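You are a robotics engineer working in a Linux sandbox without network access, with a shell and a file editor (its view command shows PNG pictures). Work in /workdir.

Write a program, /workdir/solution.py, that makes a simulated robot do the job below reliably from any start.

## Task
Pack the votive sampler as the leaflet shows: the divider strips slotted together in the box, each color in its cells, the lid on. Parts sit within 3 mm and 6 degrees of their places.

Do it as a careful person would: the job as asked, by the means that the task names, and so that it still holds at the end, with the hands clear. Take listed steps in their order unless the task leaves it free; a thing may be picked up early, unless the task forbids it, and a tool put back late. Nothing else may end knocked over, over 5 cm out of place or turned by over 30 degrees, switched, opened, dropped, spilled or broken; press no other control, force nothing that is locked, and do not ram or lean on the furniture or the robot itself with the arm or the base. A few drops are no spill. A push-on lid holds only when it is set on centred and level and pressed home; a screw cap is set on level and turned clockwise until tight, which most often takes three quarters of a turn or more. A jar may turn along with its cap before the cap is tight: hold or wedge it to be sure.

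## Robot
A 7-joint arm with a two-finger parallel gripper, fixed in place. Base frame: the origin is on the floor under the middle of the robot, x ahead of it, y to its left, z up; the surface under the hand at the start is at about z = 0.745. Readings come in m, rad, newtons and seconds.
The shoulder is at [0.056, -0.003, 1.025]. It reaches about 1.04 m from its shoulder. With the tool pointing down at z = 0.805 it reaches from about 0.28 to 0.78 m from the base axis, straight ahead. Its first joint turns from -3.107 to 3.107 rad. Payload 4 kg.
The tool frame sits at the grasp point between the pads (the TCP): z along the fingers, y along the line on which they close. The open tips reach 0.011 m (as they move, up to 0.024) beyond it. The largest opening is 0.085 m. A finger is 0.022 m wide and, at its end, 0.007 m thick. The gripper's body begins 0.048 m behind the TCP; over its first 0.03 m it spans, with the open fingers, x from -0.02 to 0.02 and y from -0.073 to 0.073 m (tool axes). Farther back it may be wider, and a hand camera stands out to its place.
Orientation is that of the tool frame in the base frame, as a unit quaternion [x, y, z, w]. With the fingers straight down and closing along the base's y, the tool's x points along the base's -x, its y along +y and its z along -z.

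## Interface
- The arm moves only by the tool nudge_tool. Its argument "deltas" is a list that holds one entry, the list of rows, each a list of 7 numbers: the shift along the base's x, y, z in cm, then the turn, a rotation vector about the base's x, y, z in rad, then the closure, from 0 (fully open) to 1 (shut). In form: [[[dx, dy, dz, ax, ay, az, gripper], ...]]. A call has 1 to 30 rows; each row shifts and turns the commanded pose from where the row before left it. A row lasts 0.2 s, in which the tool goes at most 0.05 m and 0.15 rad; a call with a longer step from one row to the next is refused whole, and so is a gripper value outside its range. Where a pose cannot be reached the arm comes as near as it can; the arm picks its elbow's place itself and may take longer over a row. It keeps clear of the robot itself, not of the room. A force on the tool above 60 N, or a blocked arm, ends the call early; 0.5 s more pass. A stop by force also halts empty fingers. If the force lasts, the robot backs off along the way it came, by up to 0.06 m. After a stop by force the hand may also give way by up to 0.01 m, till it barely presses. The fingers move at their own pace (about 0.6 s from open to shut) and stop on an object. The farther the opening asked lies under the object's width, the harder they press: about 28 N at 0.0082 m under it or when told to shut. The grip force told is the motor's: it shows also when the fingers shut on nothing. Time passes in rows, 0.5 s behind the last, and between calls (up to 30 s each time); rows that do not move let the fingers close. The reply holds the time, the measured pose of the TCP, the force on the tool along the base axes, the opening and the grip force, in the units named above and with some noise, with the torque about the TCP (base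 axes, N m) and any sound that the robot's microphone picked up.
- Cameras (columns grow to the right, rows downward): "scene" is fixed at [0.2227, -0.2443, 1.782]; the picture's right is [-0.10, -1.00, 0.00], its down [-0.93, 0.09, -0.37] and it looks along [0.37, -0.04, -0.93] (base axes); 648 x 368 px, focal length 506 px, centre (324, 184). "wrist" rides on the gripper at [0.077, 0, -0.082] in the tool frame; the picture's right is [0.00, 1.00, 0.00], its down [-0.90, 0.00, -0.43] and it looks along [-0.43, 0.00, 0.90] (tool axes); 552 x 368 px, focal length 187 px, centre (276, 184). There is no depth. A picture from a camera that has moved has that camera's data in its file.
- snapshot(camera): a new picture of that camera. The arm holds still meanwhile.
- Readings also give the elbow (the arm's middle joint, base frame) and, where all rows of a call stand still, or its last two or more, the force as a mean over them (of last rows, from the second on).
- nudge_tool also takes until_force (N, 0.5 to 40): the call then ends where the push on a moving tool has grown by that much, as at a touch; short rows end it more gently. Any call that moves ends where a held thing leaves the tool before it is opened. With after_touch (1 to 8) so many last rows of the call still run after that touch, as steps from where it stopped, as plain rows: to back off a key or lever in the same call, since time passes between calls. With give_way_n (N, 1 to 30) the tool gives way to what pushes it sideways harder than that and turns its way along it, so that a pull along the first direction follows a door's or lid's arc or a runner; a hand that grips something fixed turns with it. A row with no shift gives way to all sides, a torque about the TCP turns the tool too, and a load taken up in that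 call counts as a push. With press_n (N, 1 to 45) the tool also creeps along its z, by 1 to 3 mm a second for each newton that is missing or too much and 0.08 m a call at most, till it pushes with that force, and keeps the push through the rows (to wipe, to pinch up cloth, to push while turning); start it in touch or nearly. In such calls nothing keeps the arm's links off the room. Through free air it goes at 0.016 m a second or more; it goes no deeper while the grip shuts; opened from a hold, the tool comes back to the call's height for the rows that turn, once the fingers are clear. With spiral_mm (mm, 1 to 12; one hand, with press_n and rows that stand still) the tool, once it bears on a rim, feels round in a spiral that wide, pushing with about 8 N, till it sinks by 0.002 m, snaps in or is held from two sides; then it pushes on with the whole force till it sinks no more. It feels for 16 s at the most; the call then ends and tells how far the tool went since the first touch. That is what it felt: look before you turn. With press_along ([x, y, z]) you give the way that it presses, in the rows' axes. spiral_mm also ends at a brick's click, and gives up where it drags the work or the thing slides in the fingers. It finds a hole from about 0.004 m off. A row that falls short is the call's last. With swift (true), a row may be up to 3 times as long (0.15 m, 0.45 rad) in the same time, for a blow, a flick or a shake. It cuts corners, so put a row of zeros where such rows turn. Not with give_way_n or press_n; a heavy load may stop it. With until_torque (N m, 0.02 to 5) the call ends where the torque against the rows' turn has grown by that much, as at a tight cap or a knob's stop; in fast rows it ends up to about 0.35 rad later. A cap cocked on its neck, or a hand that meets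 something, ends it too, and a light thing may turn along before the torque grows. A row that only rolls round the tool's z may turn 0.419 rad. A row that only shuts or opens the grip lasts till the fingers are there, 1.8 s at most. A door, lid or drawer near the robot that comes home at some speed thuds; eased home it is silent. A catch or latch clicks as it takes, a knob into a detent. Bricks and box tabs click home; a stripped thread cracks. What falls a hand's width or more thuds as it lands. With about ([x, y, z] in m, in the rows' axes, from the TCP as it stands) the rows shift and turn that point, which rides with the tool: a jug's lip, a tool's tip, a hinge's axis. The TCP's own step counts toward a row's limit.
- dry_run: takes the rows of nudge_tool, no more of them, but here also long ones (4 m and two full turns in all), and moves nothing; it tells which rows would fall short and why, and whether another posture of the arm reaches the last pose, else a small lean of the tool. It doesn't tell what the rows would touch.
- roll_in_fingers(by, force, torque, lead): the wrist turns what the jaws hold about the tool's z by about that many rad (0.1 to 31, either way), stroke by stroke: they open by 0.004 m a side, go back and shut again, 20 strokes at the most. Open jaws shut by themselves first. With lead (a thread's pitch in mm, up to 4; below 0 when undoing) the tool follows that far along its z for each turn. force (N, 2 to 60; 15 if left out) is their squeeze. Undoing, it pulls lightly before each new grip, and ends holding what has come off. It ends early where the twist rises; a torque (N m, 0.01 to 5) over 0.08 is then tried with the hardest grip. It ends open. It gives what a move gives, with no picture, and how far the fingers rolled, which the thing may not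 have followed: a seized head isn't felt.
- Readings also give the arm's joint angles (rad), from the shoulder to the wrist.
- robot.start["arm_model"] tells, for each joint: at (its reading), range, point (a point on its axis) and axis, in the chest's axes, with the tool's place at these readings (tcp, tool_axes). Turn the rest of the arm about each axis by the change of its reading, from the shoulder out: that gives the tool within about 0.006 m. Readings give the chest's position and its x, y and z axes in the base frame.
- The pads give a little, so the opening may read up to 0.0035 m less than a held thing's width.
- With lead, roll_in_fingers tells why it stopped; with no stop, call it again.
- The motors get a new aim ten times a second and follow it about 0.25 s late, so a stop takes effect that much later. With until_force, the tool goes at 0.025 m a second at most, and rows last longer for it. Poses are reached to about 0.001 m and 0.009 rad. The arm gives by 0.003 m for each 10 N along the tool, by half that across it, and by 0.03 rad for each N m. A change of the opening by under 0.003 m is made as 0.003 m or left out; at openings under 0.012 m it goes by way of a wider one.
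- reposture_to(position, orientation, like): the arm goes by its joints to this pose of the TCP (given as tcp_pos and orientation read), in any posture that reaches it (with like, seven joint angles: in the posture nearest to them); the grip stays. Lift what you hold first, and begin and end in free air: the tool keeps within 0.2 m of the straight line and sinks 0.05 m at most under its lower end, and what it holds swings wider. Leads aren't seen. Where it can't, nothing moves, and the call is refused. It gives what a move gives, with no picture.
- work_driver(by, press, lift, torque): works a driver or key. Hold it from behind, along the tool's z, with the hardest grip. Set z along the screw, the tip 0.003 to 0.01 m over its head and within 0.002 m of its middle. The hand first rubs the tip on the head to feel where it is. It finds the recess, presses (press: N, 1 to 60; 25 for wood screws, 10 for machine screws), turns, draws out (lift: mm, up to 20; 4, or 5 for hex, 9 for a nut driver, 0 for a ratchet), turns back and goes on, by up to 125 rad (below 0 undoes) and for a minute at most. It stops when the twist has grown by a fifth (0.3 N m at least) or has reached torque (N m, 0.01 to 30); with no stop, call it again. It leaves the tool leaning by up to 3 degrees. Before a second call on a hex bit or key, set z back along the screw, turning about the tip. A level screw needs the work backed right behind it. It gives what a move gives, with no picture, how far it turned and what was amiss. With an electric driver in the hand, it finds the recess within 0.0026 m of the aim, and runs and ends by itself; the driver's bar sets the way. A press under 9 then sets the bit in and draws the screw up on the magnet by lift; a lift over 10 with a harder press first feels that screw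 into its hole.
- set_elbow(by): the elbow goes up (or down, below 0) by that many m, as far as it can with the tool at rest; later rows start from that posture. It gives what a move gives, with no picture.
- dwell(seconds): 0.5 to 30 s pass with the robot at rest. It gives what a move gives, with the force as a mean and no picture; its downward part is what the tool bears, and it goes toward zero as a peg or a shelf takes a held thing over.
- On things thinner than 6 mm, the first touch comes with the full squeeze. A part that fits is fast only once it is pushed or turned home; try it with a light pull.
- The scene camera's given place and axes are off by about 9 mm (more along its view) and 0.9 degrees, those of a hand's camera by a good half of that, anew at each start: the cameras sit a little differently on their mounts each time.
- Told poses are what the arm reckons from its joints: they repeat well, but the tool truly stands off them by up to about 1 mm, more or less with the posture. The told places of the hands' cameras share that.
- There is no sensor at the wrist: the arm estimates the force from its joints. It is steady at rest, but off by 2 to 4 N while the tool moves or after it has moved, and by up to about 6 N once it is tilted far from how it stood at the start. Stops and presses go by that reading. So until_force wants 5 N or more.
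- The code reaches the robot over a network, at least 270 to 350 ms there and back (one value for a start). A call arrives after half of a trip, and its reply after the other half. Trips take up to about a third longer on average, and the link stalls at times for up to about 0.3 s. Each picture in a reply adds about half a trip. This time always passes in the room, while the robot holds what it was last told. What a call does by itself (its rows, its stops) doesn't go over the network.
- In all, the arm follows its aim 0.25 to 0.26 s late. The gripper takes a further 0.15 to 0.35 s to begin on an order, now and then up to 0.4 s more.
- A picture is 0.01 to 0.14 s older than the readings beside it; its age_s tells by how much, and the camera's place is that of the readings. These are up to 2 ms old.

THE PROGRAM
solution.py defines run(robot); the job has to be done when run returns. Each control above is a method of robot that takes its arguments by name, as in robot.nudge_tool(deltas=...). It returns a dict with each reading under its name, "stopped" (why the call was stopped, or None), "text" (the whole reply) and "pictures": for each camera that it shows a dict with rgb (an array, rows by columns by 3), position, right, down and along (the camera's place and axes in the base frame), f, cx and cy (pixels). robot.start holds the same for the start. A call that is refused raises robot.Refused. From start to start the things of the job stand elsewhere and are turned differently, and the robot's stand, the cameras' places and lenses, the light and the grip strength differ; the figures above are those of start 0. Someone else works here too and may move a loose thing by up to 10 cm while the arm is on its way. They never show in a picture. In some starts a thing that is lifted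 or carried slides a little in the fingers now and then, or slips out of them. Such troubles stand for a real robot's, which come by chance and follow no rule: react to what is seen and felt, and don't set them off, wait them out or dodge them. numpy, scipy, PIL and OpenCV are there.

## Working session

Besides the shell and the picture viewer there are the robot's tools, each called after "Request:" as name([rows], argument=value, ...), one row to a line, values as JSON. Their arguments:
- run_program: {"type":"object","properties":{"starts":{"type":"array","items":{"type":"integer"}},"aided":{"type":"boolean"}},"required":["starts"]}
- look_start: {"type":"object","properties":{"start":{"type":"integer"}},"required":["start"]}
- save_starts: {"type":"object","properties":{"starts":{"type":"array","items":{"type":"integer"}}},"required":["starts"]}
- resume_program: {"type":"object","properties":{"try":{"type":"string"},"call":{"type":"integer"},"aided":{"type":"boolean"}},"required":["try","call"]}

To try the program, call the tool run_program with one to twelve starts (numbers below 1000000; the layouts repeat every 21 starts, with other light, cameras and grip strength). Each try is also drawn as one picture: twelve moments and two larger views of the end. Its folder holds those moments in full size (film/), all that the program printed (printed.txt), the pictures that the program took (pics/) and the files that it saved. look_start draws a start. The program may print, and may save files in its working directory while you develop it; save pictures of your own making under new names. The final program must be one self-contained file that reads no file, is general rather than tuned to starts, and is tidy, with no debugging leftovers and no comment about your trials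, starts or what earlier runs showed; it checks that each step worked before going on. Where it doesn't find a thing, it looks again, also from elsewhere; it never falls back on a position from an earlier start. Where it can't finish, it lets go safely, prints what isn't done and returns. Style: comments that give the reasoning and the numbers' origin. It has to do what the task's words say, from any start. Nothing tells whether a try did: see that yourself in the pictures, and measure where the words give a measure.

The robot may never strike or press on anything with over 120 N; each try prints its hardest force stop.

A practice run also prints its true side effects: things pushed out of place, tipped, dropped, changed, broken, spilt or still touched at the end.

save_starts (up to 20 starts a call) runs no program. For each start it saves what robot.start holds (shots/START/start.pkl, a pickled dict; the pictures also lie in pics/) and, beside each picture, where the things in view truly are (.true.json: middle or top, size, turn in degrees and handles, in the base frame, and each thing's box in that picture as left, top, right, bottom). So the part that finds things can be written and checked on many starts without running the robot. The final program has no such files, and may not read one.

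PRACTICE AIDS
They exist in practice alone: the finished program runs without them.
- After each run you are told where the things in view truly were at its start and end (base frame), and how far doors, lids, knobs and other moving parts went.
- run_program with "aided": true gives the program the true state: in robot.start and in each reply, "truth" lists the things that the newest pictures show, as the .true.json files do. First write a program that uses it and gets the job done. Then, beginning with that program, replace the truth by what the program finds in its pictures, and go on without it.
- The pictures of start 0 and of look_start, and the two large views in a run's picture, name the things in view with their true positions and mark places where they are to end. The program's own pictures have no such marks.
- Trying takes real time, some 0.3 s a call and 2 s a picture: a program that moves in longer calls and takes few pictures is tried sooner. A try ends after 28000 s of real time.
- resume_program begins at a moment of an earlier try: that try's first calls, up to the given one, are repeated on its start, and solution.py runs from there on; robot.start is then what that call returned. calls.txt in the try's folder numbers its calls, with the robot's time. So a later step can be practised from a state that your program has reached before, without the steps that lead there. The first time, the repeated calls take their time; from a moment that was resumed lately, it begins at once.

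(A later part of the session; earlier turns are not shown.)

```bash
cd /workdir && ls && wc -l src/* && cat build.sh && cat src/a_geom.py src/b_arm.py
```

```text
__pycache__
at.sh
ba0.py
ba1.py
base.py
build.sh
dev_collect.py
dev_tail.py
devlib.py
h0.npy
h1.npy
lg.sh
m2.py
meas.py
mont.py
o1.npy
pics
runs
sh.py
shots
show.py
slides.py
solution.py
src
src_v0
src_v1
start0
survey.py
t1.py
t10.py
t11.py
t12.py
t13.py
t14.py
t15.py
t16.py
t17.py
t18.py
t19.py
t2.py
t20.py
t21.py
t3.py
t4.py
t5.py
t6.py
t7.py
t8.py
t9.py
util.py
  178 src/a_geom.py
   54 src/b_arm.py
  206 src/c_view.py
   67 src/d_box.py
   87 src/e_strip.py
  120 src/f_votive.py
   40 src/g_lid.py
   62 src/h_site.py
   70 src/i_scene.py
  104 src/j_plan.py
  468 src/k_job.py
 1456 total
#!/bin/bash
cd /workdir
if [ "$1" = final ]; then cat src/*.py > solution.py; else cat src/*.py $2 dev_tail.py > solution.py; fi
python -m py_compile solution.py && wc -l solution.py
"""Pack the votive sampler: four divider strips, nine votives, the lid.

Everything is located with the wrist camera, whose seat on the gripper is
calibrated on the box at the outset. Lengths are in metres and angles in
degrees unless a name says otherwise; a pose is a 4 x 4 matrix.
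"""
from contextlib import suppress
from functools import lru_cache, partial

import cv2
import numpy as np
from scipy.spatial.transform import Rotation

MM = 1e-3
UP = np.array([0.0, 0.0, 1.0])

# The leaflet, for a box whose label faces the robot: the brown strips run
# parallel to the label, the white ones across; then the votives go in row by
# row from the back, each row listed from left to right.
LEAFLET = (("pink", "green", "purple"),
           ("purple", "pink", "green"),
           ("green", "purple", "pink"))

# Sizes of the kit, measured in rectified close-ups. The box's frame lies in the
# middle of its rim, with x away from the robot and z up.
RIM_Z = 0.788                 # only a first guess: the calibration measures it
FLOOR, BOARD, TABLE = -30 * MM, -34 * MM, -43 * MM    # heights under the rim
BOX_IN, BOX_TOP, BOX_OUT = 73.5 * MM, 75 * MM, 76.5 * MM   # half widths: inside, flat of the rim, outside
RIM_BEVEL = 3.5 * MM          # depth of the chamfer round the outside of the rim
PITCH = 50 * MM               # from cell to cell, and from divider to divider
STRIP_HALF, STRIP_THICK, STRIP_HIGH = 73 * MM, 3 * MM, 28 * MM
R_FOOT, R_TOP, VOTIVE_HIGH, WICK = 19.9 * MM, 21 * MM, 47.3 * MM, 8 * MM
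LID_HALF, WINDOW_HALF, RIBBON_HALF = 80.5 * MM, 68.5 * MM, 7.2 * MM
LID_HIGH, KNOB_HIGH, KNOB_R = 60 * MM, 20 * MM, 11 * MM

# The arm, from its joint model.
SHOULDER = np.array([0.06, 0.0, 1.025])
UPPER_ARM, FOREARM, WRIST_TO_TCP = 0.421, 0.314, 0.3095
FULL_GAP = 85 * MM
CAMERA_SEAT = np.array([0.077, 0.0, -0.082])
FINGERS_DOWN = np.diag([1.0, -1.0, -1.0])


class Retry(Exception):
    """A step did not work: the job looks again and repeats it."""


# ---------------------------------------------------------------- geometry

def unit(v):
    return v / np.linalg.norm(v, axis=-1, keepdims=True)


def wrap(angle, period=360.0):
    return (angle + period / 2) % period - period / 2


def pose(p=(0, 0, 0), R=None):
    T = np.eye(4)
    T[:3, 3] = p
    if R is not None:
        T[:3, :3] = R
    return T


def turn(axis, angle):
    return Rotation.from_euler(axis, angle, degrees=True).as_matrix()


def twist(v):
    """The pose made of a shift v[:3] and a rotation vector v[3:] (rad)."""
    return pose(v[:3], Rotation.from_rotvec(v[3:6]).as_matrix())


def inv(T):
    return pose(-T[:3, :3].T @ T[:3, 3], T[:3, :3].T)


def apply(T, points):
    return np.asarray(points, float) @ T[:3, :3].T + T[:3, 3]


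def shifted(T, d):
    return pose(T[:3, 3] + d, T[:3, :3])


def at_height(T, z):
    return shifted(T, (z - T[2, 3]) * UP)


def misfit(A, B):
    """Distance and angle between two poses."""
    angle = Rotation.from_matrix(A[:3, :3].T @ B[:3, :3]).magnitude()
    return np.linalg.norm(A[:3, 3] - B[:3, 3]), np.degrees(angle)


def blend(A, B, share):
    """The pose that lies `share` of the way from A to B."""
    step = inv(A) @ B
    return A @ twist(share * np.r_[step[:3, 3], Rotation.from_matrix(step[:3, :3]).as_rotvec()])


def bearing(v):
    return np.degrees(np.arctan2(v[1], v[0]))


def lean(axis):
    """Angle of a direction from the vertical."""
    return np.degrees(np.arccos(np.clip(axis[2], -1, 1)))


def hand(heading, tilt=0.0, roll=0.0):
    """Tool axes with the camera's side toward `heading`; `tilt` swings the
    fingertips from straight down toward that side, about the closing line."""
    return turn("ZYX", [heading, -tilt, roll]) @ FINGERS_DOWN


def hand_angles(T):
    """The inverse of hand(). The last joint's stop lies where the camera faces
    the robot, so the heading is counted from the direction away from it."""
    R = T[:3, :3] @ FINGERS_DOWN
    outward = bearing(T[:3, 3] - SHOULDER)
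    return np.array([outward + wrap(bearing(R[:, 0]) - outward), 90 - lean(R[:, 0]), bearing(R[2, :0:-1])])


def between(A, B, count):
    """Poses from A (left out) to B, turning the way that the last joint allows."""
    a, b = hand_angles(A), hand_angles(B)
    return [pose(A[:3, 3] + share * (B - A)[:3, 3], hand(*(a + share * (b - a))))
            for share in np.arange(1, count + 1) / count]


def reachable(T, slack=0.0):
    """Whether the arm takes this pose, elbow up, well inside its joint ranges."""
    arm = T[:3, 3] - WRIST_TO_TCP * T[:3, 2] - SHOULDER
    d = np.linalg.norm(arm)
    # Folded, the arm spans 0.25 m; stretched, 0.735 m.
    if not 0.31 - slack < d < 0.715 + slack or np.hypot(*arm[:2]) < 0.26 - slack:
        return False
    along = (UPPER_ARM ** 2 - FOREARM ** 2 + d * d) / (2 * d)
    elbow = along * arm / d + np.sqrt(UPPER_ARM ** 2 - along ** 2) * unit(UP - arm[2] * arm / d ** 2)
    bend = np.degrees(np.arccos(np.clip(unit(arm - elbow) @ T[:3, 2], -1, 1)))
    return bend < 105 and abs(hand_angles(T)[0] - bearing(T[:3, 3] - SHOULDER)) < 140


def tip_reach(gap):
    """How far the fingertips stand beyond the TCP; they swing on 57 mm links."""
    return 24 * MM - 57 * MM * (1 - np.sqrt(1 - ((gap / 2 - 5 * MM) / (57 * MM)) ** 2))


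def gripper_parts(gap):
    """Fingers and linkages as prisms in the tool frame: (half width in x, outline in y, z)."""
    a, tip = gap / 2, tip_reach(gap)
    knuckle = tip - 37.5 * MM
    finger = [(a, tip), (a + 7 * MM, tip), (a + 14 * MM, knuckle), (a, knuckle)]
    linkage = [(a + MM, knuckle), (a + 15 * MM, knuckle), (a + 31 * MM, tip - 55 * MM),
               (62 * MM + a / 4, -78 * MM), (5 * MM, -78 * MM)]
    return [(width, np.array(outline) * [side, 1])
            for side in (1, -1) for width, outline in ((11 * MM, finger), (18 * MM, linkage))]


@lru_cache
def hand_shape(gap):
    """The hand as balls (x, y, z, radius) in the tool frame; on the fingers they shrink to points."""
    balls = [(0, 0, -0.085, 0.038)] + [(0, 0, z, 0.048) for z in np.arange(-0.12, -0.33, -0.03)]
    balls += [(0.085, y, -0.097, 0.024) for y in (-0.03, 0, 0.03)] + [(0.05, 0, -0.11, 0.03)]      # the camera
    for width, outline in gripper_parts(gap):
        for a, b in zip(outline, np.roll(outline, -1, 0)):
            edge = np.linspace(a, b, int(np.linalg.norm(b - a) / (7 * MM)) + 1, endpoint=False)
            balls += [(x, y, z, 0) for x in np.linspace(-width, width, 5) for y, z in edge]
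    return np.array(balls)


def camera_at(eye, heading, tilt):
    """The tool pose that puts the wrist camera at `eye`."""
    R = hand(heading, tilt)
    return pose(eye - R @ CAMERA_SEAT, R)


# --------------------------------------------------------------------- arm

class Arm:
    """Absolute moves on top of the robot's relative rows."""

    def __init__(self, robot):
        self.robot = robot
        self.camera = Camera()
        self.closure = 0.0
        self.read(robot.start)
        self.aim = self.tcp         # where the robot is believed to be commanded

    def read(self, reply):
        self.reply = reply
        self.tcp = pose(reply["tcp_pos"], Rotation.from_quat(reply["orientation"]).as_matrix())
        self.gap = reply["finger_gap"]

    def move(self, goal, speed=0.2, touch=None):
        """Go straight to a pose; with `touch` (N), stop at such a push. Tells whether it was reached."""
        # A row lasts 0.2 s and may turn by 8.6 degrees.
        count = max(misfit(self.aim, goal)[0] / (0.2 * speed), np.abs(hand_angles(goal) - hand_angles(self.aim)).sum() / 8)
        path = [self.aim] + between(self.aim, goal, int(count) + 1)
        rows = [[*map(float, (B - A)[:3, 3] * 100), *map(float, Rotation.from_matrix(B[:3, :3] @ A[:3, :3].T).as_rotvec()),
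                 self.closure] for A, B in zip(path, path[1:])]
        options = {"until_force": touch} if touch else {}
        for k in range(0, len(rows), 30):
            self.read(self.robot.nudge_tool(deltas=[rows[k:k + 30]], **options))
            if self.reply["stopped"]:
                self.aim = self.tcp
                return False
        off, turned = misfit(self.tcp, goal)
        # Friction leaves up to a millimetre; more means that the command has ended elsewhere.
        self.aim = self.tcp if off > 1.5 * MM or turned > 1 else blend(goal, self.tcp, 0.2)
        return off < 5 * MM and turned < 2.5

    def settle(self, goal):
        """Go to a pose in free air, and once more if it was missed by more than friction explains."""
        for _ in range(2):
            arrived = self.move(goal, speed=0.1)
            if misfit(self.tcp, goal)[0] < 0.7 * MM:
                break
            self.aim = blend(self.aim, self.tcp, 0.5)
        return arrived

    def grip(self, gap):
        """Drive the fingers to an opening (0 shuts them hard); tells where they stopped."""
        self.closure = float(np.clip(1 - gap / FULL_GAP, 0, 1))
        self.read(self.robot.nudge_tool(deltas=[[[0, 0, 0, 0, 0, 0, self.closure]] * 2]))
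        return self.gap

    def look(self):
        return View(self.robot.snapshot(camera="wrist")["pictures"]["wrist"], self.tcp, self.gap, self.camera)
```

```bash
cd /workdir && cat src/k_job.py | head -420
```

```text
# ----------------------------------------------------------------- the job

CELLS = [(row, column) for row in range(3) for column in range(3)]
STRIP_TOP = FLOOR + STRIP_HIGH
SEATS = ([("brown", pose([x, 0, STRIP_TOP], turn("z", 90))) for x in (PITCH / 2, -PITCH / 2)]
         + [("white", pose([0, y, STRIP_TOP])) for y in (PITCH / 2, -PITCH / 2)])


def need(condition, otherwise):
    if not condition:
        raise Retry(otherwise)


class Job:
    def __init__(self, robot):
        self.arm = Arm(robot)
        self.scene = None
        self.load = None            # while something is held: its points in the tool frame, as balls
        self.taken_at = None        # and the tool's pose and opening when it was taken
        self.seated = 0             # how many strips are in the box
        self.checks = 0
        self.checked = False        # whether the full box has been looked over
        self.closed = False

    # ---- moving

    def travel(self, goal):
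        """Go to a pose by the lowest way that is clear, so that whatever slips does not fall far."""
        arm, obstacles = self.arm, self.scene.obstacles()
        shape = hand_shape(round(arm.gap, 3))
        shape = shape if self.load is None else np.vstack([shape, self.load])
        middle = pose(apply(self.scene.box, [-0.05, 0, 0]), hand(0, 10))
        best = (0.0, None)
        for z in min(arm.aim[2, 3], goal[2, 3]) + np.array([0, 0.01, 0.02, 0.03, 0.045, 0.06, 0.08, 0.11, 0.15]):
            ends = [at_height(T, max(z, T[2, 3])) for T in (arm.aim, goal)]
            for way in (ends, [ends[0], at_height(middle, z), ends[1]]):
                steps = [T for A, B in zip(way, way[1:]) for T in between(A, B, int(misfit(A, B)[0] / 0.015) + 8)]
                if best[0] < 12 * MM and all(reachable(T, 12 * MM) for T in steps):
                    best = max(best, (min(clearance(T, shape, obstacles) for T in steps), way), key=lambda b: b[0])
        need(best[1], "no clear way was found")
        for T in best[1] + [goal]:
            if misfit(arm.aim, T)[0] > MM or misfit(arm.aim, T)[1] > 1:
                arm.move(T, speed=0.22 if self.load is None else 0.15)
                self.check_hold()
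                need(not arm.reply["stopped"], "the arm was stopped on its way")
        need(arm.settle(goal) if misfit(arm.tcp, goal)[0] > 0.7 * MM else True, "a pose was out of reach")

    def check_hold(self):
        if self.load is not None and self.arm.gap < 0.6 * self.taken_at[1]:
            self.load = None
            raise Retry("it slipped out of the fingers")

    def take(self, grasp, width, points):
        """Come down on a thing and grip it; `points` outline it in the base frame."""
        arm = self.arm
        need(arm.move(grasp, speed=0.05, touch=10), "the fingers met something")
        # The pads give, so the opening may read up to 3.5 mm less than the width.
        need(max(width - 4 * MM, width / 2) < arm.grip(0) < width + 2.5 * MM, "the grip did not close on it")
        self.load = np.pad(apply(inv(arm.tcp), points), ((0, 0), (0, 1)))
        self.taken_at = (arm.tcp, arm.gap)

    def lift(self, height):
        self.arm.move(shifted(self.arm.aim, height * UP), speed=0.06)
        self.check_hold()

    def lower(self, goal, touch):
        """Let the load down until it is at the goal or bears on something; tells how much too high it is."""
        self.arm.move(goal, speed=0.05, touch=touch)
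        self.check_hold()
        return self.arm.tcp[2, 3] - goal[2, 3]

    def release(self, gap):
        self.arm.grip(gap)
        self.load = None
        self.lift(40 * MM)

    # ---- looking

    def look_at(self, target, offsets):
        """A view of a point, between the open fingers, from the first of the offsets that the camera can take."""
        self.arm.grip(FULL_GAP)
        obstacles = self.scene.obstacles()
        for offset in np.asarray(offsets):
            eye = target + offset
            poses = [camera_at(eye, bearing(eye - SHOULDER) + swing, tilt)
                     for swing in range(-120, 121, 30) for tilt in range(-15, 60, 10)]
            # The clearest part of the picture lies 17 degrees from the fingers' direction.
            off_axis = [np.degrees(np.arccos(unit(-offset) @ T[:3, :3] @ turn("y", -17)[:, 2])) for T in poses]
            for k in np.argsort([angle + 0.5 * awkwardness(T) for angle, T in zip(off_axis, poses)]):
                if off_axis[k] < 25 and reachable(poses[k]) and clearance(poses[k], hand_shape(FULL_GAP), obstacles) > 12 * MM:
                    self.travel(poses[k])
                    return self.arm.look()
        raise Retry("there was no place to look from")

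    def overview(self, box, spots):
        """Views from high over these spots of the box's frame. Shut fingers hide the least."""
        self.arm.grip(0)
        for x, y in spots:
            for tilt in (25, 40, 10):
                goal = pose(apply(box, [x, y, 0.19]), hand(0, tilt))
                if reachable(goal):
                    self.arm.move(goal)
                    yield self.arm.look()
                    break

    def start(self):
        """Find the box, and calibrate the camera on it from all round."""
        arm = self.arm
        for view in self.overview(pose([0.56, 0, RIM_Z + 0.04]), [(-0.06, y) for y in (-0.1, -0.3, 0.1, 0.3)]):
            balance(arm.camera, [view])
            box = spot_box(view)
            if box is not None:
                break
        need(box is not None, "the box was not found")
        views = [view, *self.overview(box, [(-0.06, -0.3), (-0.06, 0.25)])]
        arm.move(camera_at(box[:3, 3] + [-0.03, 0, 0.2], 0, 25))
        arm.grip(FULL_GAP)
        close = []
        for heading, tilt in ((0, 25), (100, 25), (100, 0), (0, 0), (-100, 0), (-100, 25)):
            arm.move(camera_at(box[:3, 3] + 0.152 * UP + turn("z", heading)[:, 0] * (-0.03 if tilt else 0.03), heading, tilt))
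            close.append(arm.look())
        arm.move(camera_at(box[:3, 3] + [-0.03, 0, 0.2], 0, 25))
        box = calibrate(close + views, box)
        need(box is not None, "the camera could not be calibrated")
        self.scene = Scene(views, box)
        for view in views:
            self.take_in(view, strips=True)
        # Each strip stands in a pair of blocks, 20 by 14 by 8 mm, that will stay behind.
        self.scene.rack = [cuboid(T @ pose([x, 0, 4 * MM - STRIP_HIGH]), np.array([10, 7, 4]) * MM)
                           for _, T in self.scene.strips for x in (-60 * MM, 60 * MM)]

    def take_in(self, view, strips):
        """Note all that an overview shows."""
        scene = self.scene
        scene.notice(view)
        lid = find_lid(view, scene.site)
        scene.lid = scene.lid if lid is None else lid
        for colour, T in find_strips(view, scene.box) if strips else []:
            scene.strips = [old for old in scene.strips if misfit(old[1], T)[0] > 15 * MM] + [(colour, T)]

    def survey(self, wide):
        """Look over the whole table again, from more places if `wide`."""
        scene, arm = self.scene, self.arm
        arm.move(at_height(arm.aim, max(arm.aim[2, 3], scene.box[2, 3] + 0.12)))
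        spots = [(-0.06, 0), (-0.06, -0.3), (-0.06, 0.25)]
        spots += [(0.03, 0.35), (-0.2, 0.3), (-0.2, 0), (-0.2, -0.3), (0.03, -0.15)] * wide
        strips, scene.strips = self.seated < len(SEATS), []
        for k, view in enumerate(self.overview(scene.box, spots)):
            if k == 0:
                self.track_box(view)
            self.take_in(view, strips)

    def track_box(self, view):
        """Follow the box, which is loose; tells whether it is where it was, give or take a nudge."""
        scene = self.scene
        box, share = fit([view], scene.box, box_marks, LEVEL, (5, 3, 2, 2))
        if share < 0.6 and (rough := spot_box(view)) is not None:
            yaw = bearing(scene.box[:3, 0]) + wrap(bearing(rough[:3, 0]) - bearing(scene.box[:3, 0]), 90)
            box, share = fit([view], pose([*rough[:2, 3], scene.box[2, 3]], turn("z", yaw)), box_marks, LEVEL, (8, 4, 2, 2))
        if share < 0.6:
            return False
        for votive in scene.packed.values():
            votive.pose = box @ inv(scene.box) @ votive.pose
        shift, scene.box = misfit(scene.box, box)[0], box
        return shift < 8 * MM

    # ---- strips

    def place_strip(self, colour, seat):
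        arm, scene = self.arm, self.scene
        choice = [T for c, T in scene.strips if c == colour]
        need(choice, f"no {colour} strip was found")
        held = self.take_strip(min(choice, key=lambda T: misfit(T, scene.box)[0]))

        def tool(T):
            return scene.box @ T @ inv(held)

        for attempt in range(3):
            # Over the mat, the end under the camera shows best. It may have slid in the fingers.
            self.travel(tool(seat @ pose([18 * MM, 0, 25 * MM - FLOOR])))
            view = arm.look()
            need(self.track_box(view), "the box was moved")
            held = held @ pose([strip_end(view, arm.tcp @ held, 1, 8 * MM) or 0, 0, 0])
            # The bevels on its corners, the slots and the guides catch it from 2 mm off.
            arm.settle(tool(seat @ pose([0, 0, 20 * MM - FLOOR])))
            high = self.lower(tool(shifted(seat, -4 * MM * UP)), touch=10) - 4 * MM
            # If it has slid down, it is home with the hand higher; its far end tells.
            if high < 2.5 * MM or strip_end(arm.look(), scene.box @ seat, -1, 1.5 * MM) is not None:
                break
            need(attempt < 2, "the strip does not go in")
            held = self.level_strip(held)
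        self.release(15 * MM)
        need(self.strip_sits(colour, seat), f"the {colour} strip does not sit in its place")

    def strip_sits(self, colour, seat):
        """Look at a strip's place from aslant, where standing too high shows as a shift to the side."""
        scene = self.scene
        place = scene.box @ seat
        offsets = sorted((apply(place, [-0.02, y, 0.15]) - place[:3, 3] for y in (-0.06, 0.06)), key=lambda offset: offset[0])
        view = self.look_at(place[:3, 3], offsets + [(-0.05, 0.05, 0.17)])
        self.track_box(view)
        place = scene.box @ seat
        seen, share = fit([view], place, partial(divider_marks, colour), (0, 5 * MM, 0, 0, 0, 0.05), (3, 2), place[:3, :3])
        return share > 0.6 and misfit(seen, place)[0] < 2 * MM and misfit(seen, place)[1] < 2

    def take_strip(self, strip):
        """Take a standing strip; tells its pose in the hand."""
        arm, scene = self.arm, self.scene
        view = self.look_at(strip[:3, 3], [(-0.02, 0, 0.17), (-0.06, 0, 0.17)])
        scene.notice(view)
        found, share = fit([view], strip, strip_marks, LEVEL, (5, 3, 2))
        need(share > 0.45, "the strip was moved")
        found = pose(found[:3, 3], turn("z", wrap(bearing(found[:3, 0]), 180)))
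        plan = plan_strip(found, scene.obstacles(strip))
        need(plan, "the strip cannot be gripped")
        grasp, gap = plan
        arm.grip(gap)
        self.travel(shifted(grasp, HOVER))
        self.take(grasp, STRIP_THICK, apply(found, [(x, 0, -STRIP_HIGH) for x in np.linspace(-1, 1, 15) * STRIP_HALF]))
        scene.strips = [other for other in scene.strips if other[1] is not strip]
        # The pads turn it into their plane.
        held = pose((inv(arm.tcp) @ found)[:3, 3] * [1, 0, 1], hand(0, hand_angles(arm.tcp)[1]).T)
        self.lift(20 * MM)
        return held

    def level_strip(self, held):
        """Press the held strip on the rim, across a corner of the box: that sets it
        level in the fingers and tells its height there."""
        arm, box = self.arm, self.scene.box
        arm.move(at_height(arm.aim, (box @ pose([0, 0, 50 * MM]) @ inv(held))[2, 3]), speed=0.05)
        across = box @ pose([-28 * MM, 28 * MM, STRIP_HIGH], turn("z", 45))
        self.travel(shifted(across, 25 * MM * UP) @ inv(held))
        self.lower(shifted(across, -12 * MM * UP) @ inv(held), touch=12)
        held = inv(arm.tcp) @ at_height(arm.tcp @ held, across[2, 3])
        self.lift(25 * MM)
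        return held

    # ---- votives

    def fill(self, cell):
        """Bring a votive of the cell's colour into it, by way of free spots if need be."""
        scene, colour = self.scene, LEAFLET[cell[0]][cell[1]]
        for _ in range(8):
            if cell in scene.packed:
                return
            # A votive that has fallen into the box is in the way and is dealt with first.
            choice = ([v for v in scene.votives if scene.in_box(v.middle)]
                      or [v for v in scene.votives if v.colour == colour])
            need(choice, f"no {colour} votive was found")
            # A far votive needs a tilted hand, for which there is most room early on.
            choice.sort(key=lambda v: (plan_into_cell(scene, v, cell) is None, v.lying, -np.linalg.norm(v.middle - SHOULDER)))
            votive = self.inspect(choice[0])
            if self.accept(votive):
                continue
            direct = plan_into_cell(scene, votive, cell) if votive.colour == colour else None
            # One that is just off the middle of its cell is left alone if the fingers find no room.
            if not direct and self.accept(votive, 3 * MM):
                continue
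            transfer = direct or plan_aside(scene, votive)
            need(transfer, f"a {votive.colour} votive cannot be gripped")
            self.accept(self.carry(votive, transfer, cell if direct else None))
        need(cell in scene.packed, f"the {colour} votive does not stand in its cell")

    def accept(self, votive, within=2.2 * MM):
        """Count a votive as packed if it stands in a cell of its colour. Of the 3 mm
        allowed, 0.8 mm is kept back for the error of the measurement."""
        scene = self.scene
        for cell in CELLS:
            off = votive.middle - scene.cell_pose(cell)[:3, 3]
            if (LEAFLET[cell[0]][cell[1]] == votive.colour and np.hypot(*off[:2]) < within
                    and abs(off[2]) < 4 * MM and lean(votive.pose[:3, 2]) < 5):
                scene.votives = [v for v in scene.votives if v is not votive]
                scene.packed[cell] = votive
                return True
        return False

    def inspect(self, rough):
        """Measure a votive in two close views, and see which end has the wick."""
        scene = self.scene
        back = turn("z", bearing(rough.middle - SHOULDER))
        first = self.look_at(rough.middle, [back @ [x, 0, 0.17] for x in (-0.02, -0.06, 0.03, -0.1, -0.14)])
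        if scene.in_box(rough.middle):
            self.track_box(first)
        scene.notice(first)
        near = [v for v in scene.votives if v.colour == rough.colour and np.linalg.norm(v.middle - rough.middle) < 30 * MM]
        need(near, "the votive was moved")
        rough = near[0]
        if rough.lying:
            ends = sorted((side * unit(rough.pose[:3, 2] * [1, 1, 0]) for side in (1, -1)), key=lambda d: d @ back[:, 0])
            offsets = [far * end + high * UP for far, high in ((0.12, 0.13), (0.11, 0.16)) for end in ends]
        else:
            offsets = [back @ [x, y, 0.16] for x in (-0.03, -0.08, 0.02, -0.13) for y in (0.06, -0.06)]
        second = self.look_at(rough.middle, offsets)
        votive, share = fit_votive([first, second], rough.colour, rough.middle, scene.rests_at(rough.middle))
        need(share > 0.55, "the votive was moved")
        orient(votive, [first, second])
        scene.votives = [v for v in scene.votives if v is not rough] + [votive]
        return votive

    def carry(self, votive, transfer, cell):
        """Take a votive to the transfer's goal, which may be a cell; tells where it then is."""
        arm, scene = self.arm, self.scene
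        self.approach(transfer, votive.pose, votive.marks, "the votive was moved")
        self.take(transfer.grasp, HOLD_GAP, apply(votive.pose, VOTIVE))
        held = inv(arm.tcp) @ transfer.grasp @ transfer.held
        scene.votives = [v for v in scene.votives if v is not votive]
        self.lift(45 * MM if votive.in_cell else 15 * MM)
        goal, above = transfer.goal, (25 * MM - FLOOR if cell else 30 * MM) * UP
        self.travel(shifted(goal, above) @ inv(held))
        for _ in range(3):
            view, box = arm.look(), scene.box
            if cell:
                need(self.track_box(view), "the box was moved")
                goal = scene.box @ inv(box) @ goal
            before, held = held, self.votive_in_hand(view, votive.colour, held)
            if misfit(before, held)[0] < 5 * MM and misfit(before, held)[1] < 4:
                break
            arm.settle(shifted(goal, above) @ inv(held))
        tool = shifted(goal, -(5 if cell else 3) * MM * UP) @ inv(held)
        if cell:
            tips = apply(tool, hand_shape(HOLD_GAP)[:, :3])[:, 2].min()
            tool = shifted(tool, max(0, scene.box[2, 3] + 1.5 * MM - tips) * UP)
        arm.settle(at_height(tool, arm.aim[2, 3] - 8 * MM))
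        need(self.lower(tool, touch=7) < 9 * MM, "the votive met something on its way down")
        self.release(RELEASE_GAP)
        arm.grip(FULL_GAP)
        view = arm.look()
        if cell:
            self.track_box(view)
            goal = scene.cell_pose(cell)
        placed = Votive(votive.colour, goal, in_cell=cell is not None)
        placed.pose, share = fit([view], goal, placed.marks, (10 * MM, 10 * MM, 0, 0, 0, 0.2 * placed.lying), (6, 3, 2))
        need(share > 0.55, "the votive did not stay where it was put")
        scene.votives.append(placed)
        return placed

    def approach(self, transfer, T, marks, otherwise):
        """Hover over a grasp and take a last look, as things may be moved while the arm is on its way."""
        self.arm.grip(transfer.gap)
        self.travel(shifted(transfer.grasp, HOVER))
        seen, share = fit([self.arm.look()], T, marks, (5 * MM, 5 * MM, 0, 0, 0, 0), (5, 3, 2))
        need(share > 0.5 and misfit(seen, T)[0] < 3 * MM, otherwise)

    def votive_in_hand(self, view, colour, held):
        """Where a held votive has slid to. One view hardly tells a swing between the
        pads from a shift, so a swing is believed only where it fits clearly better."""
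        tcp, marks = self.arm.tcp, Votive(colour, None).marks
        fits = [fit([view], tcp @ held, marks, (2 * MM, MM, 12 * MM, 0, swing, 0), (18, 10, 5, 3, 2), tcp[:3, :3])
                for swing in (0, 0.15)]
        seen, share = fits[int(fits[1][1] > fits[0][1] + 0.1)]
        need(share > 0.5, "the votive is not seen in the hand")
        return inv(tcp) @ seen

    def check_votives(self):
        """Look at all the packed votives once more: a later one may have nudged an earlier."""
        scene = self.scene
        views = [self.look_at(scene.box[:3, 3], [(x, y, 0.19) for x in (-0.01, -0.05)]) for y in (0.03, -0.03)]
        self.track_box(views[1])
        packed, scene.packed = scene.packed, {}
        for votive in packed.values():
            votive.pose, share = fit(views, votive.pose, votive.marks, (5 * MM, 5 * MM, 0, 0, 0, 0), (4, 2, 2))
            if share < 0.5 or not self.accept(votive, 3 * MM if self.checks else 2.2 * MM):
                scene.votives.append(votive)
        self.checks += 1
        return len(scene.packed) == len(CELLS)

    # ---- lid

    def close_box(self):
        arm, scene = self.arm, self.scene
        if self.measure_lid():
            return
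        transfer = plan_lid(scene)
        need(transfer, "the lid cannot be gripped")
        self.approach(transfer, scene.lid, lid_marks, "the lid was moved")
        skirt = [LID_HALF * (out + s * along) - LID_HIGH * UP for out, along in SIDES for s in np.linspace(-1, 1, 12)]
        self.take(transfer.grasp, 2 * KNOB_R, apply(scene.lid, skirt))
        self.lift(70 * MM if scene.in_box(scene.lid[:3, 3], LID_HALF) else 15 * MM)
        held, goal, scene.lid = transfer.held, transfer.goal, None
        # Its skirt clears the wicks from 56 mm over its seat, and meets the rim at 30 mm.
        self.travel(shifted(goal, 70 * MM * UP) @ inv(held))
        for height in (70 * MM, 40 * MM):
            arm.settle(shifted(goal, height * UP) @ inv(held))
            seen, share = fit([arm.look()], arm.tcp @ held, lid_marks, (6 * MM, 3 * MM, 10 * MM, 0.05, 0.15, 0.05),
                              (16, 8, 4, 2, 2), arm.tcp[:3, :3])
            need(share > 0.6, "the lid is not seen in the hand")
            held = inv(arm.tcp) @ seen
        arm.settle(shifted(goal, 35 * MM * UP) @ inv(held))
        home = shifted(goal, -10 * MM * UP) @ inv(held)
        need(self.lower(home, touch=10) < 25 * MM, "the lid does not go over the rim")
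        self.lower(home, touch=20)
        self.release(40 * MM)
        scene.lid = goal
        need(self.measure_lid(), "the lid does not sit on the box")

    def measure_lid(self):
        """Measure the lid in two close views; tells whether it is on the box as it should be."""
        scene = self.scene
        need(scene.lid is not None, "the lid was not found")
        back = turn("z", bearing(scene.lid[:3, 3] - SHOULDER))
        views = [self.look_at(scene.lid[:3, 3], [back @ [x, y, 0.19] for x in (-0.03, -0.07, -0.11, -0.15)]) for y in (0.04, -0.04)]
        lid = find_lid(views[1], scene.site)
        need(lid is not None, "the lid was moved")
        scene.lid, share = fit(views, lid, lid_marks, LOOSE, (3, 2, 2))
        need(share > 0.6, "the lid was moved")
        # Only over the rim can it sink this low here. It may have drawn the loose box along by the rim's chamfer.
        off = inv(scene.box @ pose(LID_SEAT)) @ scene.lid
        self.closed = np.hypot(*off[:2, 3]) < 10 * MM and abs(off[2, 3]) < 2.5 * MM and lean(off[:3, 2]) < 2
        return self.closed

    # ---- the whole

    def let_go(self):
        """Put back what is held, or else set it down where it is, and get clear."""
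        arm = self.arm
        if self.load is not None:
            with suppress(Retry):
                self.lift(max(0, self.scene.box[2, 3] + 70 * MM - apply(arm.tcp, self.load[:, :3])[:, 2].min()))
                self.travel(shifted(self.taken_at[0], HOVER))
```

```bash
cd /workdir && sed -n 412,470p src/k_job.py && cat src/h_site.py src/i_scene.py src/j_plan.py
```

```text
    # ---- the whole

    def let_go(self):
        """Put back what is held, or else set it down where it is, and get clear."""
        arm = self.arm
        if self.load is not None:
            with suppress(Retry):
                self.lift(max(0, self.scene.box[2, 3] + 70 * MM - apply(arm.tcp, self.load[:, :3])[:, 2].min()))
                self.travel(shifted(self.taken_at[0], HOVER))
            with suppress(Retry):
                if self.load is not None:
                    self.lower(at_height(arm.aim, self.taken_at[0][2, 3] - 15 * MM), touch=7)
        self.release(min(arm.gap + 10 * MM, FULL_GAP))

    def step(self, again):
        """Do the next thing on the leaflet; `again` if the last attempt at it failed."""
        if self.scene is None:
            self.start()
        elif self.seated < len(SEATS):
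            if not (again and self.strip_sits(*SEATS[self.seated])):
                self.place_strip(*SEATS[self.seated])
            self.seated += 1
        elif len(self.scene.packed) < len(CELLS):
            self.fill(next(cell for cell in CELLS if cell not in self.scene.packed))
            self.checked = False
        elif not self.checked:
            self.checked = self.check_votives()
        else:
            self.close_box()

    def pack(self):
        """Work through the leaflet; tells what stood in the way, if anything."""
        failures, trouble = 0, "the steps kept undoing each other"
        for _ in range(60):
            try:
                if failures and self.scene is not None:
                    self.survey(wide=failures > 1)
                self.step(again=failures > 0)
                failures = 0
            except (Retry, self.arm.robot.Refused) as why:
                failures, trouble = failures + 1, why
                self.let_go()
            if self.closed or failures > 5:
                break
        self.lift(60 * MM)
        return trouble


def run(robot):
    job = Job(robot)
    trouble = job.pack()
    if job.closed:
        print("The sampler is packed.")
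    else:
        votives = len(job.scene.packed) if job.scene else 0
        print(f"Not done, as {trouble}: {len(SEATS) - job.seated} strips, "
              f"{len(CELLS) - votives} votives and the lid are not in their places.")

# ------------------------------------------------------------ the workplace

def cuboid(T, half):
    """The distance field of a cuboid, negative inside."""
    to_local = inv(T)

    def distance(points):
        q = np.abs(apply(to_local, points)) - half
        return np.linalg.norm(np.maximum(q, 0), axis=-1) + np.minimum(q.max(-1), 0)
    return distance


def cylinder(T, radius, low, high):
    """The distance field of a cylinder on the z axis of T."""
    to_local = inv(T)

    def distance(points):
        local = apply(to_local, points)
        q = np.stack([np.hypot(local[..., 0], local[..., 1]) - radius,
                      np.maximum(low - local[..., 2], local[..., 2] - high)], -1)
        return np.linalg.norm(np.maximum(q, 0), axis=-1) + np.minimum(q.max(-1), 0)
    return distance


class Site:
    """What stays put: the table, the packing board with its mat, and the leaflet,
    cartons and walls behind and beside it."""

    def __init__(self, views, box):
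        self.board_z, self.table_z = box[2, 3] + BOARD, box[2, 3] + TABLE
        # The board is the rectangle round the mat, seen in whichever views show it.
        grid = floor_grid(box[:2, 3], 0.55, 2 * MM)
        mat = np.uint8(sum(view.from_above(view.mask("mat"), grid, self.board_z) for view in views) > 0.9)
        mat = cv2.morphologyEx(mat, cv2.MORPH_OPEN, np.ones((7, 7), np.uint8))
        _, parts, stats, _ = cv2.connectedComponentsWithStats(cv2.dilate(mat, np.ones((9, 9), np.uint8)))
        local = (grid[(parts == 1 + stats[1:, 4].argmax()) & (mat > 0)] - box[:2, 3]) @ box[:2, :2]
        low, high = np.percentile(local, [0.2, 99.8], axis=0)
        self.half = (high - low) / 2
        self.frame = box @ pose([*(low + high) / 2, BOARD])
        back = self.half[0]
        # The leaflet, 0.42 m wide, stands 13 mm behind the board and leans back by 30 degrees.
        leaflet = self.frame @ pose([back + 13 * MM, 0, TABLE - BOARD], turn("y", 30))
        self.fixed = [
            cuboid(self.frame @ pose([0, 0, -0.5 + TABLE - BOARD]), [2, 2, 0.5]),
            cuboid(self.frame @ pose([0, 0, -0.1]), [*self.half, 0.1]),
            cuboid(leaflet @ pose([0.1, 0, 0]), [0.1, 0.22, 0.32]),
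            # The cartons begin 0.11 m behind the board, the wall 0.15 m to its right.
            cuboid(self.frame @ pose([back + 0.61, 0, 0]), [0.5, 2, 2]),
            cuboid(self.frame @ pose([0, -self.half[1] - 0.65, 0]), [2, 0.5, 2])]

    def inset(self, point):
        """How far inside the board's outline a point lies."""
        return (self.half - np.abs(apply(inv(self.frame), point)[:2])).min()

    def ground(self, point):
        return self.board_z if self.inset(point) > 0 else self.table_z

    def holds(self, point):
        """Whether a thing may lie there: in front of the leaflet, the cartons and the wall."""
        return self.inset(point) > -0.3 and min(distance(point) for distance in self.fixed[2:]) > 10 * MM


class Scene:
    """Where everything is believed to be."""

    def __init__(self, views, box):
        self.site, self.box = Site(views, box), box
        self.strips = []            # (colour, pose) of those outside the box
        self.rack = []              # distance fields of the blocks in which they stood
        self.votives = []           # those not packed yet
        self.packed = {}            # by cell, which is (row from the back, column from the left)
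        self.lid = None

    def in_box(self, point, margin=0.0):
        return np.abs(apply(inv(self.box), point)[:2]).max() < BOX_OUT + margin

    def cell_pose(self, cell):
        return self.box @ pose([(1 - cell[0]) * PITCH, (1 - cell[1]) * PITCH, FLOOR + HALF_HIGH])

    def rests_at(self, point):
        """How a votive may rest near a point: (height, lying, in a cell)."""
        rim, rests = self.box[2, 3], []
        if self.in_box(point, 10 * MM):
            top = rim + FLOOR + STRIP_HIGH
            rests += [(rim + FLOOR, False, True), (top, False, False), (top, True, False)]
        if self.site.holds(point) and not self.in_box(point):
            rests += [(self.site.ground(point), lying, False) for lying in (False, True)]
        return rests

    def notice(self, view):
        """Bring the loose votives up to date with a view."""
        self.votives = [votive for votive in self.votives if not votive.is_gone(view)]
        for new in find_votives(view, self.rests_at, list(self.packed.values())):
            others = [old for old in self.votives if np.linalg.norm(old.middle - new.middle) > 30 * MM]
            well_seen = new.in_sight(view) > 0.9 and np.linalg.norm(new.middle - view.eye) < 0.38
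            if well_seen or len(others) == len(self.votives):
                self.votives = others + [new]

    def obstacles(self, without=None):
        fields = self.site.fixed + self.rack + [cuboid(self.box @ pose([0, 0, BOARD / 2]), [LID_HALF, LID_HALF, -BOARD / 2])]
        fields += [votive.distance_field() for votive in (*self.votives, *self.packed.values()) if votive is not without]
        fields += [cuboid(T @ pose([0, 0, -STRIP_HIGH / 2]), [STRIP_HALF, STRIP_THICK / 2, STRIP_HIGH / 2])
                   for _, T in self.strips if T is not without]
        if self.lid is not None and self.lid is not without:
            fields += [cuboid(self.lid @ pose([0, 0, -LID_HIGH / 2]), [LID_HALF, LID_HALF, LID_HIGH / 2]),
                       cylinder(self.lid, KNOB_R, 0, KNOB_HIGH)]
        return fields

    def free_spots(self, without):
        """Places on the mat where a votive can be put down, the handiest first."""
        obstacles = self.obstacles(without)[2:]
        spots = floor_grid(self.box[:2, 3], 0.36, 0.03).reshape(-1, 2)
        spots = np.column_stack([spots, np.full(len(spots), self.site.board_z)])
        room = np.min([distance(spots + 5 * MM * UP) for distance in obstacles], axis=0)
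        # The arm is at its freest about 0.52 m from the shoulder.
        cost = (np.abs(np.linalg.norm((spots - SHOULDER)[:, :2], axis=1) - 0.52) - np.minimum(room, 0.08)
                + 0.3 * np.linalg.norm(spots - without.middle, axis=1))
        return [spots[k] for k in np.argsort(cost) if room[k] > 42 * MM and self.site.inset(spots[k]) > 40 * MM][:25]


def clearance(T, shape, obstacles):
    """The least distance between a shape of balls at the pose T and the obstacles."""
    points = apply(T, shape[:, :3])
    return min((distance(points) - shape[:, 3]).min() for distance in obstacles)


def awkwardness(T):
    """Degrees by which the hand is turned from straight down with the camera outward."""
    heading, tilt, roll = hand_angles(T)
    return 0.15 * abs(heading - bearing(T[:3, 3] - SHOULDER)) + abs(tilt) + 3 * abs(roll)


# ------------------------------------------------------- planning the grips

# A grip on a votive is (tilt of the hand from its axis, depth of the lowest fingertip
# corner under its top). A packed votive stands 17 mm over the rim, where the fingers must
# stay: the shallow grip lets it down the last 3 mm between the opening pads.
INTO_CELL = [(tilt, 19 * MM) for tilt in (0, 7, -7, 14, 21, 28)]
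TO_STAND = [(tilt, 30 * MM) for tilt in (0, 15, -15, 30, 40)] + [(tilt, 33 * MM) for tilt in (60, -35, 65, -30, -42, 52)]
TO_LAY = [(side * tilt, 33 * MM) for tilt in (90, 105, 75, 120, 130) for side in (1, -1)]
OUT_OF_CELL = [(tilt, 14 * MM) for tilt in (0, 7, -7)]
HOLD_GAP, RELEASE_GAP, REACH_GAPS = 2 * R_TOP, 49 * MM, (60 * MM, 52 * MM)
KNOB_GAP = 45 * MM
LID_SEAT = (FLOOR + LID_HIGH) * UP      # the lid comes to rest on a ledge, level with the box's floor
HOVER = 35 * MM * UP


def grip_pose(tilt, depth):
    """The tool's pose for such a grip, with the tips 6 mm past the axis; in the votive's frame."""
    R = hand(0, tilt)
    on_axis = HALF_HIGH - depth - 6 * MM * R[2, 2] + 11 * MM * abs(R[2, 0])
    return pose(on_axis * UP + (6 * MM - tip_reach(HOLD_GAP)) * R[:, 2], R)


def spun(T, angles=range(0, 360, 15)):
    """A votive's pose turned about its own axis, counting from where its y lies level."""
    axis = T[:3, 2]
    across = unit(np.cross(UP, axis)) if lean(axis) % 175 > 5 else unit(np.cross(axis, [1, 0, 0]))
    level = pose(T[:3, 3], np.column_stack([np.cross(across, axis), across, axis]))
    return [level @ pose(R=turn("z", angle)) for angle in angles]


def tool_fits(T, gaps, obstacles, margin):
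    """Whether the hand can come down to this pose, with the fingers at these openings."""
    _, tilt, roll = hand_angles(T)
    return (-43 < tilt < 67 and abs(roll) < 20 and reachable(T) and reachable(shifted(T, HOVER), 5 * MM)
            and all(clearance(T, hand_shape(gap), obstacles) > margin for gap in gaps))


class Transfer:
    """A way to take a thing to a goal: the grasp, the opening for it, and the thing's pose in the hand."""

    def __init__(self, grasp, gap, held, goal):
        self.grasp, self.gap, self.held, self.goal = grasp, gap, held, goal


def plan_transfer(T, grips, goals, obstacles, wanted=lambda goal: True):
    """The first grip with which the hand fits both at the votive's pose T and at one of the goals."""
    inside = 1.2 * MM           # the cells leave the fingers 3 mm at best
    for grip in (grip_pose(*g) for g in grips):
        grasps = sorted((frame @ grip for frame in spun(T)), key=awkwardness)
        found = next(((grasp, gap) for gap, margin in zip(REACH_GAPS, (4 * MM, inside)) for grasp in grasps
                      if tool_fits(grasp, (gap, HOLD_GAP), obstacles, margin)), None)
        if found:
            for choices in goals:
                for goal in sorted(choices, key=lambda goal: awkwardness(goal @ grip)):
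                    if tool_fits(goal @ grip, (HOLD_GAP, RELEASE_GAP), obstacles, inside) and wanted(goal):
                        return Transfer(*found, inv(grip), goal)
    return None


def plan_into_cell(scene, votive, cell):
    """Straight into the cell, with the fingers on a diagonal: that is where the neighbours leave room."""
    goal = shifted(scene.cell_pose(cell), 3.2 * MM * UP)
    choices = [goal @ pose(R=turn("z", corner + off)) for corner in (45, -45, 135, -135) for off in (0, 6, -6)]
    grips = OUT_OF_CELL if votive.in_cell else INTO_CELL
    return plan_transfer(votive.pose, grips, [choices], scene.obstacles(votive))


def plan_aside(scene, votive):
    """Onto a free spot: standing if the hand can turn it that far, else lying so that it then can."""
    obstacles, spots = scene.obstacles(votive), scene.free_spots(votive)
    standing = [spun(pose(spot + HALF_HIGH * UP)) for spot in spots]
    lying = [[T for yaw in range(0, 360, 30) for T in spun(pose(spot + R_MIDDLE * UP, turn("ZY", [yaw, 90])), (0, 180))]
             for spot in spots]
    return (plan_transfer(votive.pose, OUT_OF_CELL if votive.in_cell else TO_STAND, standing, obstacles)
            or plan_transfer(votive.pose, TO_LAY, lying, obstacles,
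                             lambda goal: all(plan_transfer(pose(goal[:3, 3], turn("z", off) @ goal[:3, :3]),
                                                            TO_STAND[5:], standing[:4], obstacles) for off in (-10, 10))))


def plan_lid(scene):
    """The least awkward way to take the lid by its knob and set it on the box, by any quarter turn."""
    lid, obstacles = scene.lid, scene.obstacles(scene.lid)
    seats = [scene.box @ pose(LID_SEAT, turn("z", 90 * quarter)) for quarter in range(4)]
    options = []
    for tilt in range(0, 50, 5):
        # The tool's axis meets the knob's 7 mm under its top, and the fingertips' lowest corner stays 2 mm over the lid.
        R = hand(0, tilt)
        past = (KNOB_HIGH - 9 * MM - 11 * MM * R[2, 0]) / -R[2, 2]
        grip = pose((KNOB_HIGH - 7 * MM) * UP + (past - tip_reach(2 * KNOB_R)) * R[:, 2], R)
        for held in (inv(pose(R=turn("z", spin)) @ grip) for spin in range(0, 360, 15)):
            grasp = lid @ inv(held)
            if tool_fits(grasp, [KNOB_GAP], obstacles, 2 * MM) and reachable(shifted(grasp, 2 * HOVER), 5 * MM):
                options += [Transfer(grasp, KNOB_GAP, held, seat) for seat in seats
                            if tool_fits(seat @ inv(held), [KNOB_GAP], obstacles, 2 * MM)]
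    return min(options, key=lambda t: awkwardness(t.grasp) + awkwardness(t.goal @ inv(t.held)), default=None)


def plan_strip(strip, obstacles):
    """A grasp on the middle of a standing strip, 22 of its 28 mm deep, and the opening for it."""
    # At a tilt of 3 degrees the camera is right over the strip's end, where sliding down does not shift it.
    return next(((grasp, gap * MM) for gap in (18, 13) for x in (0, -8, 8, -12, 12) for tilt in (3, 6, 9, 12, 16, 22)
                 for grasp in [strip @ pose([x * MM, 0, 0], hand(0, tilt)) @ pose([0, 0, 22 * MM - tip_reach(0)])]
                 if tool_fits(grasp, [gap * MM], obstacles, 2 * MM)), None)
```

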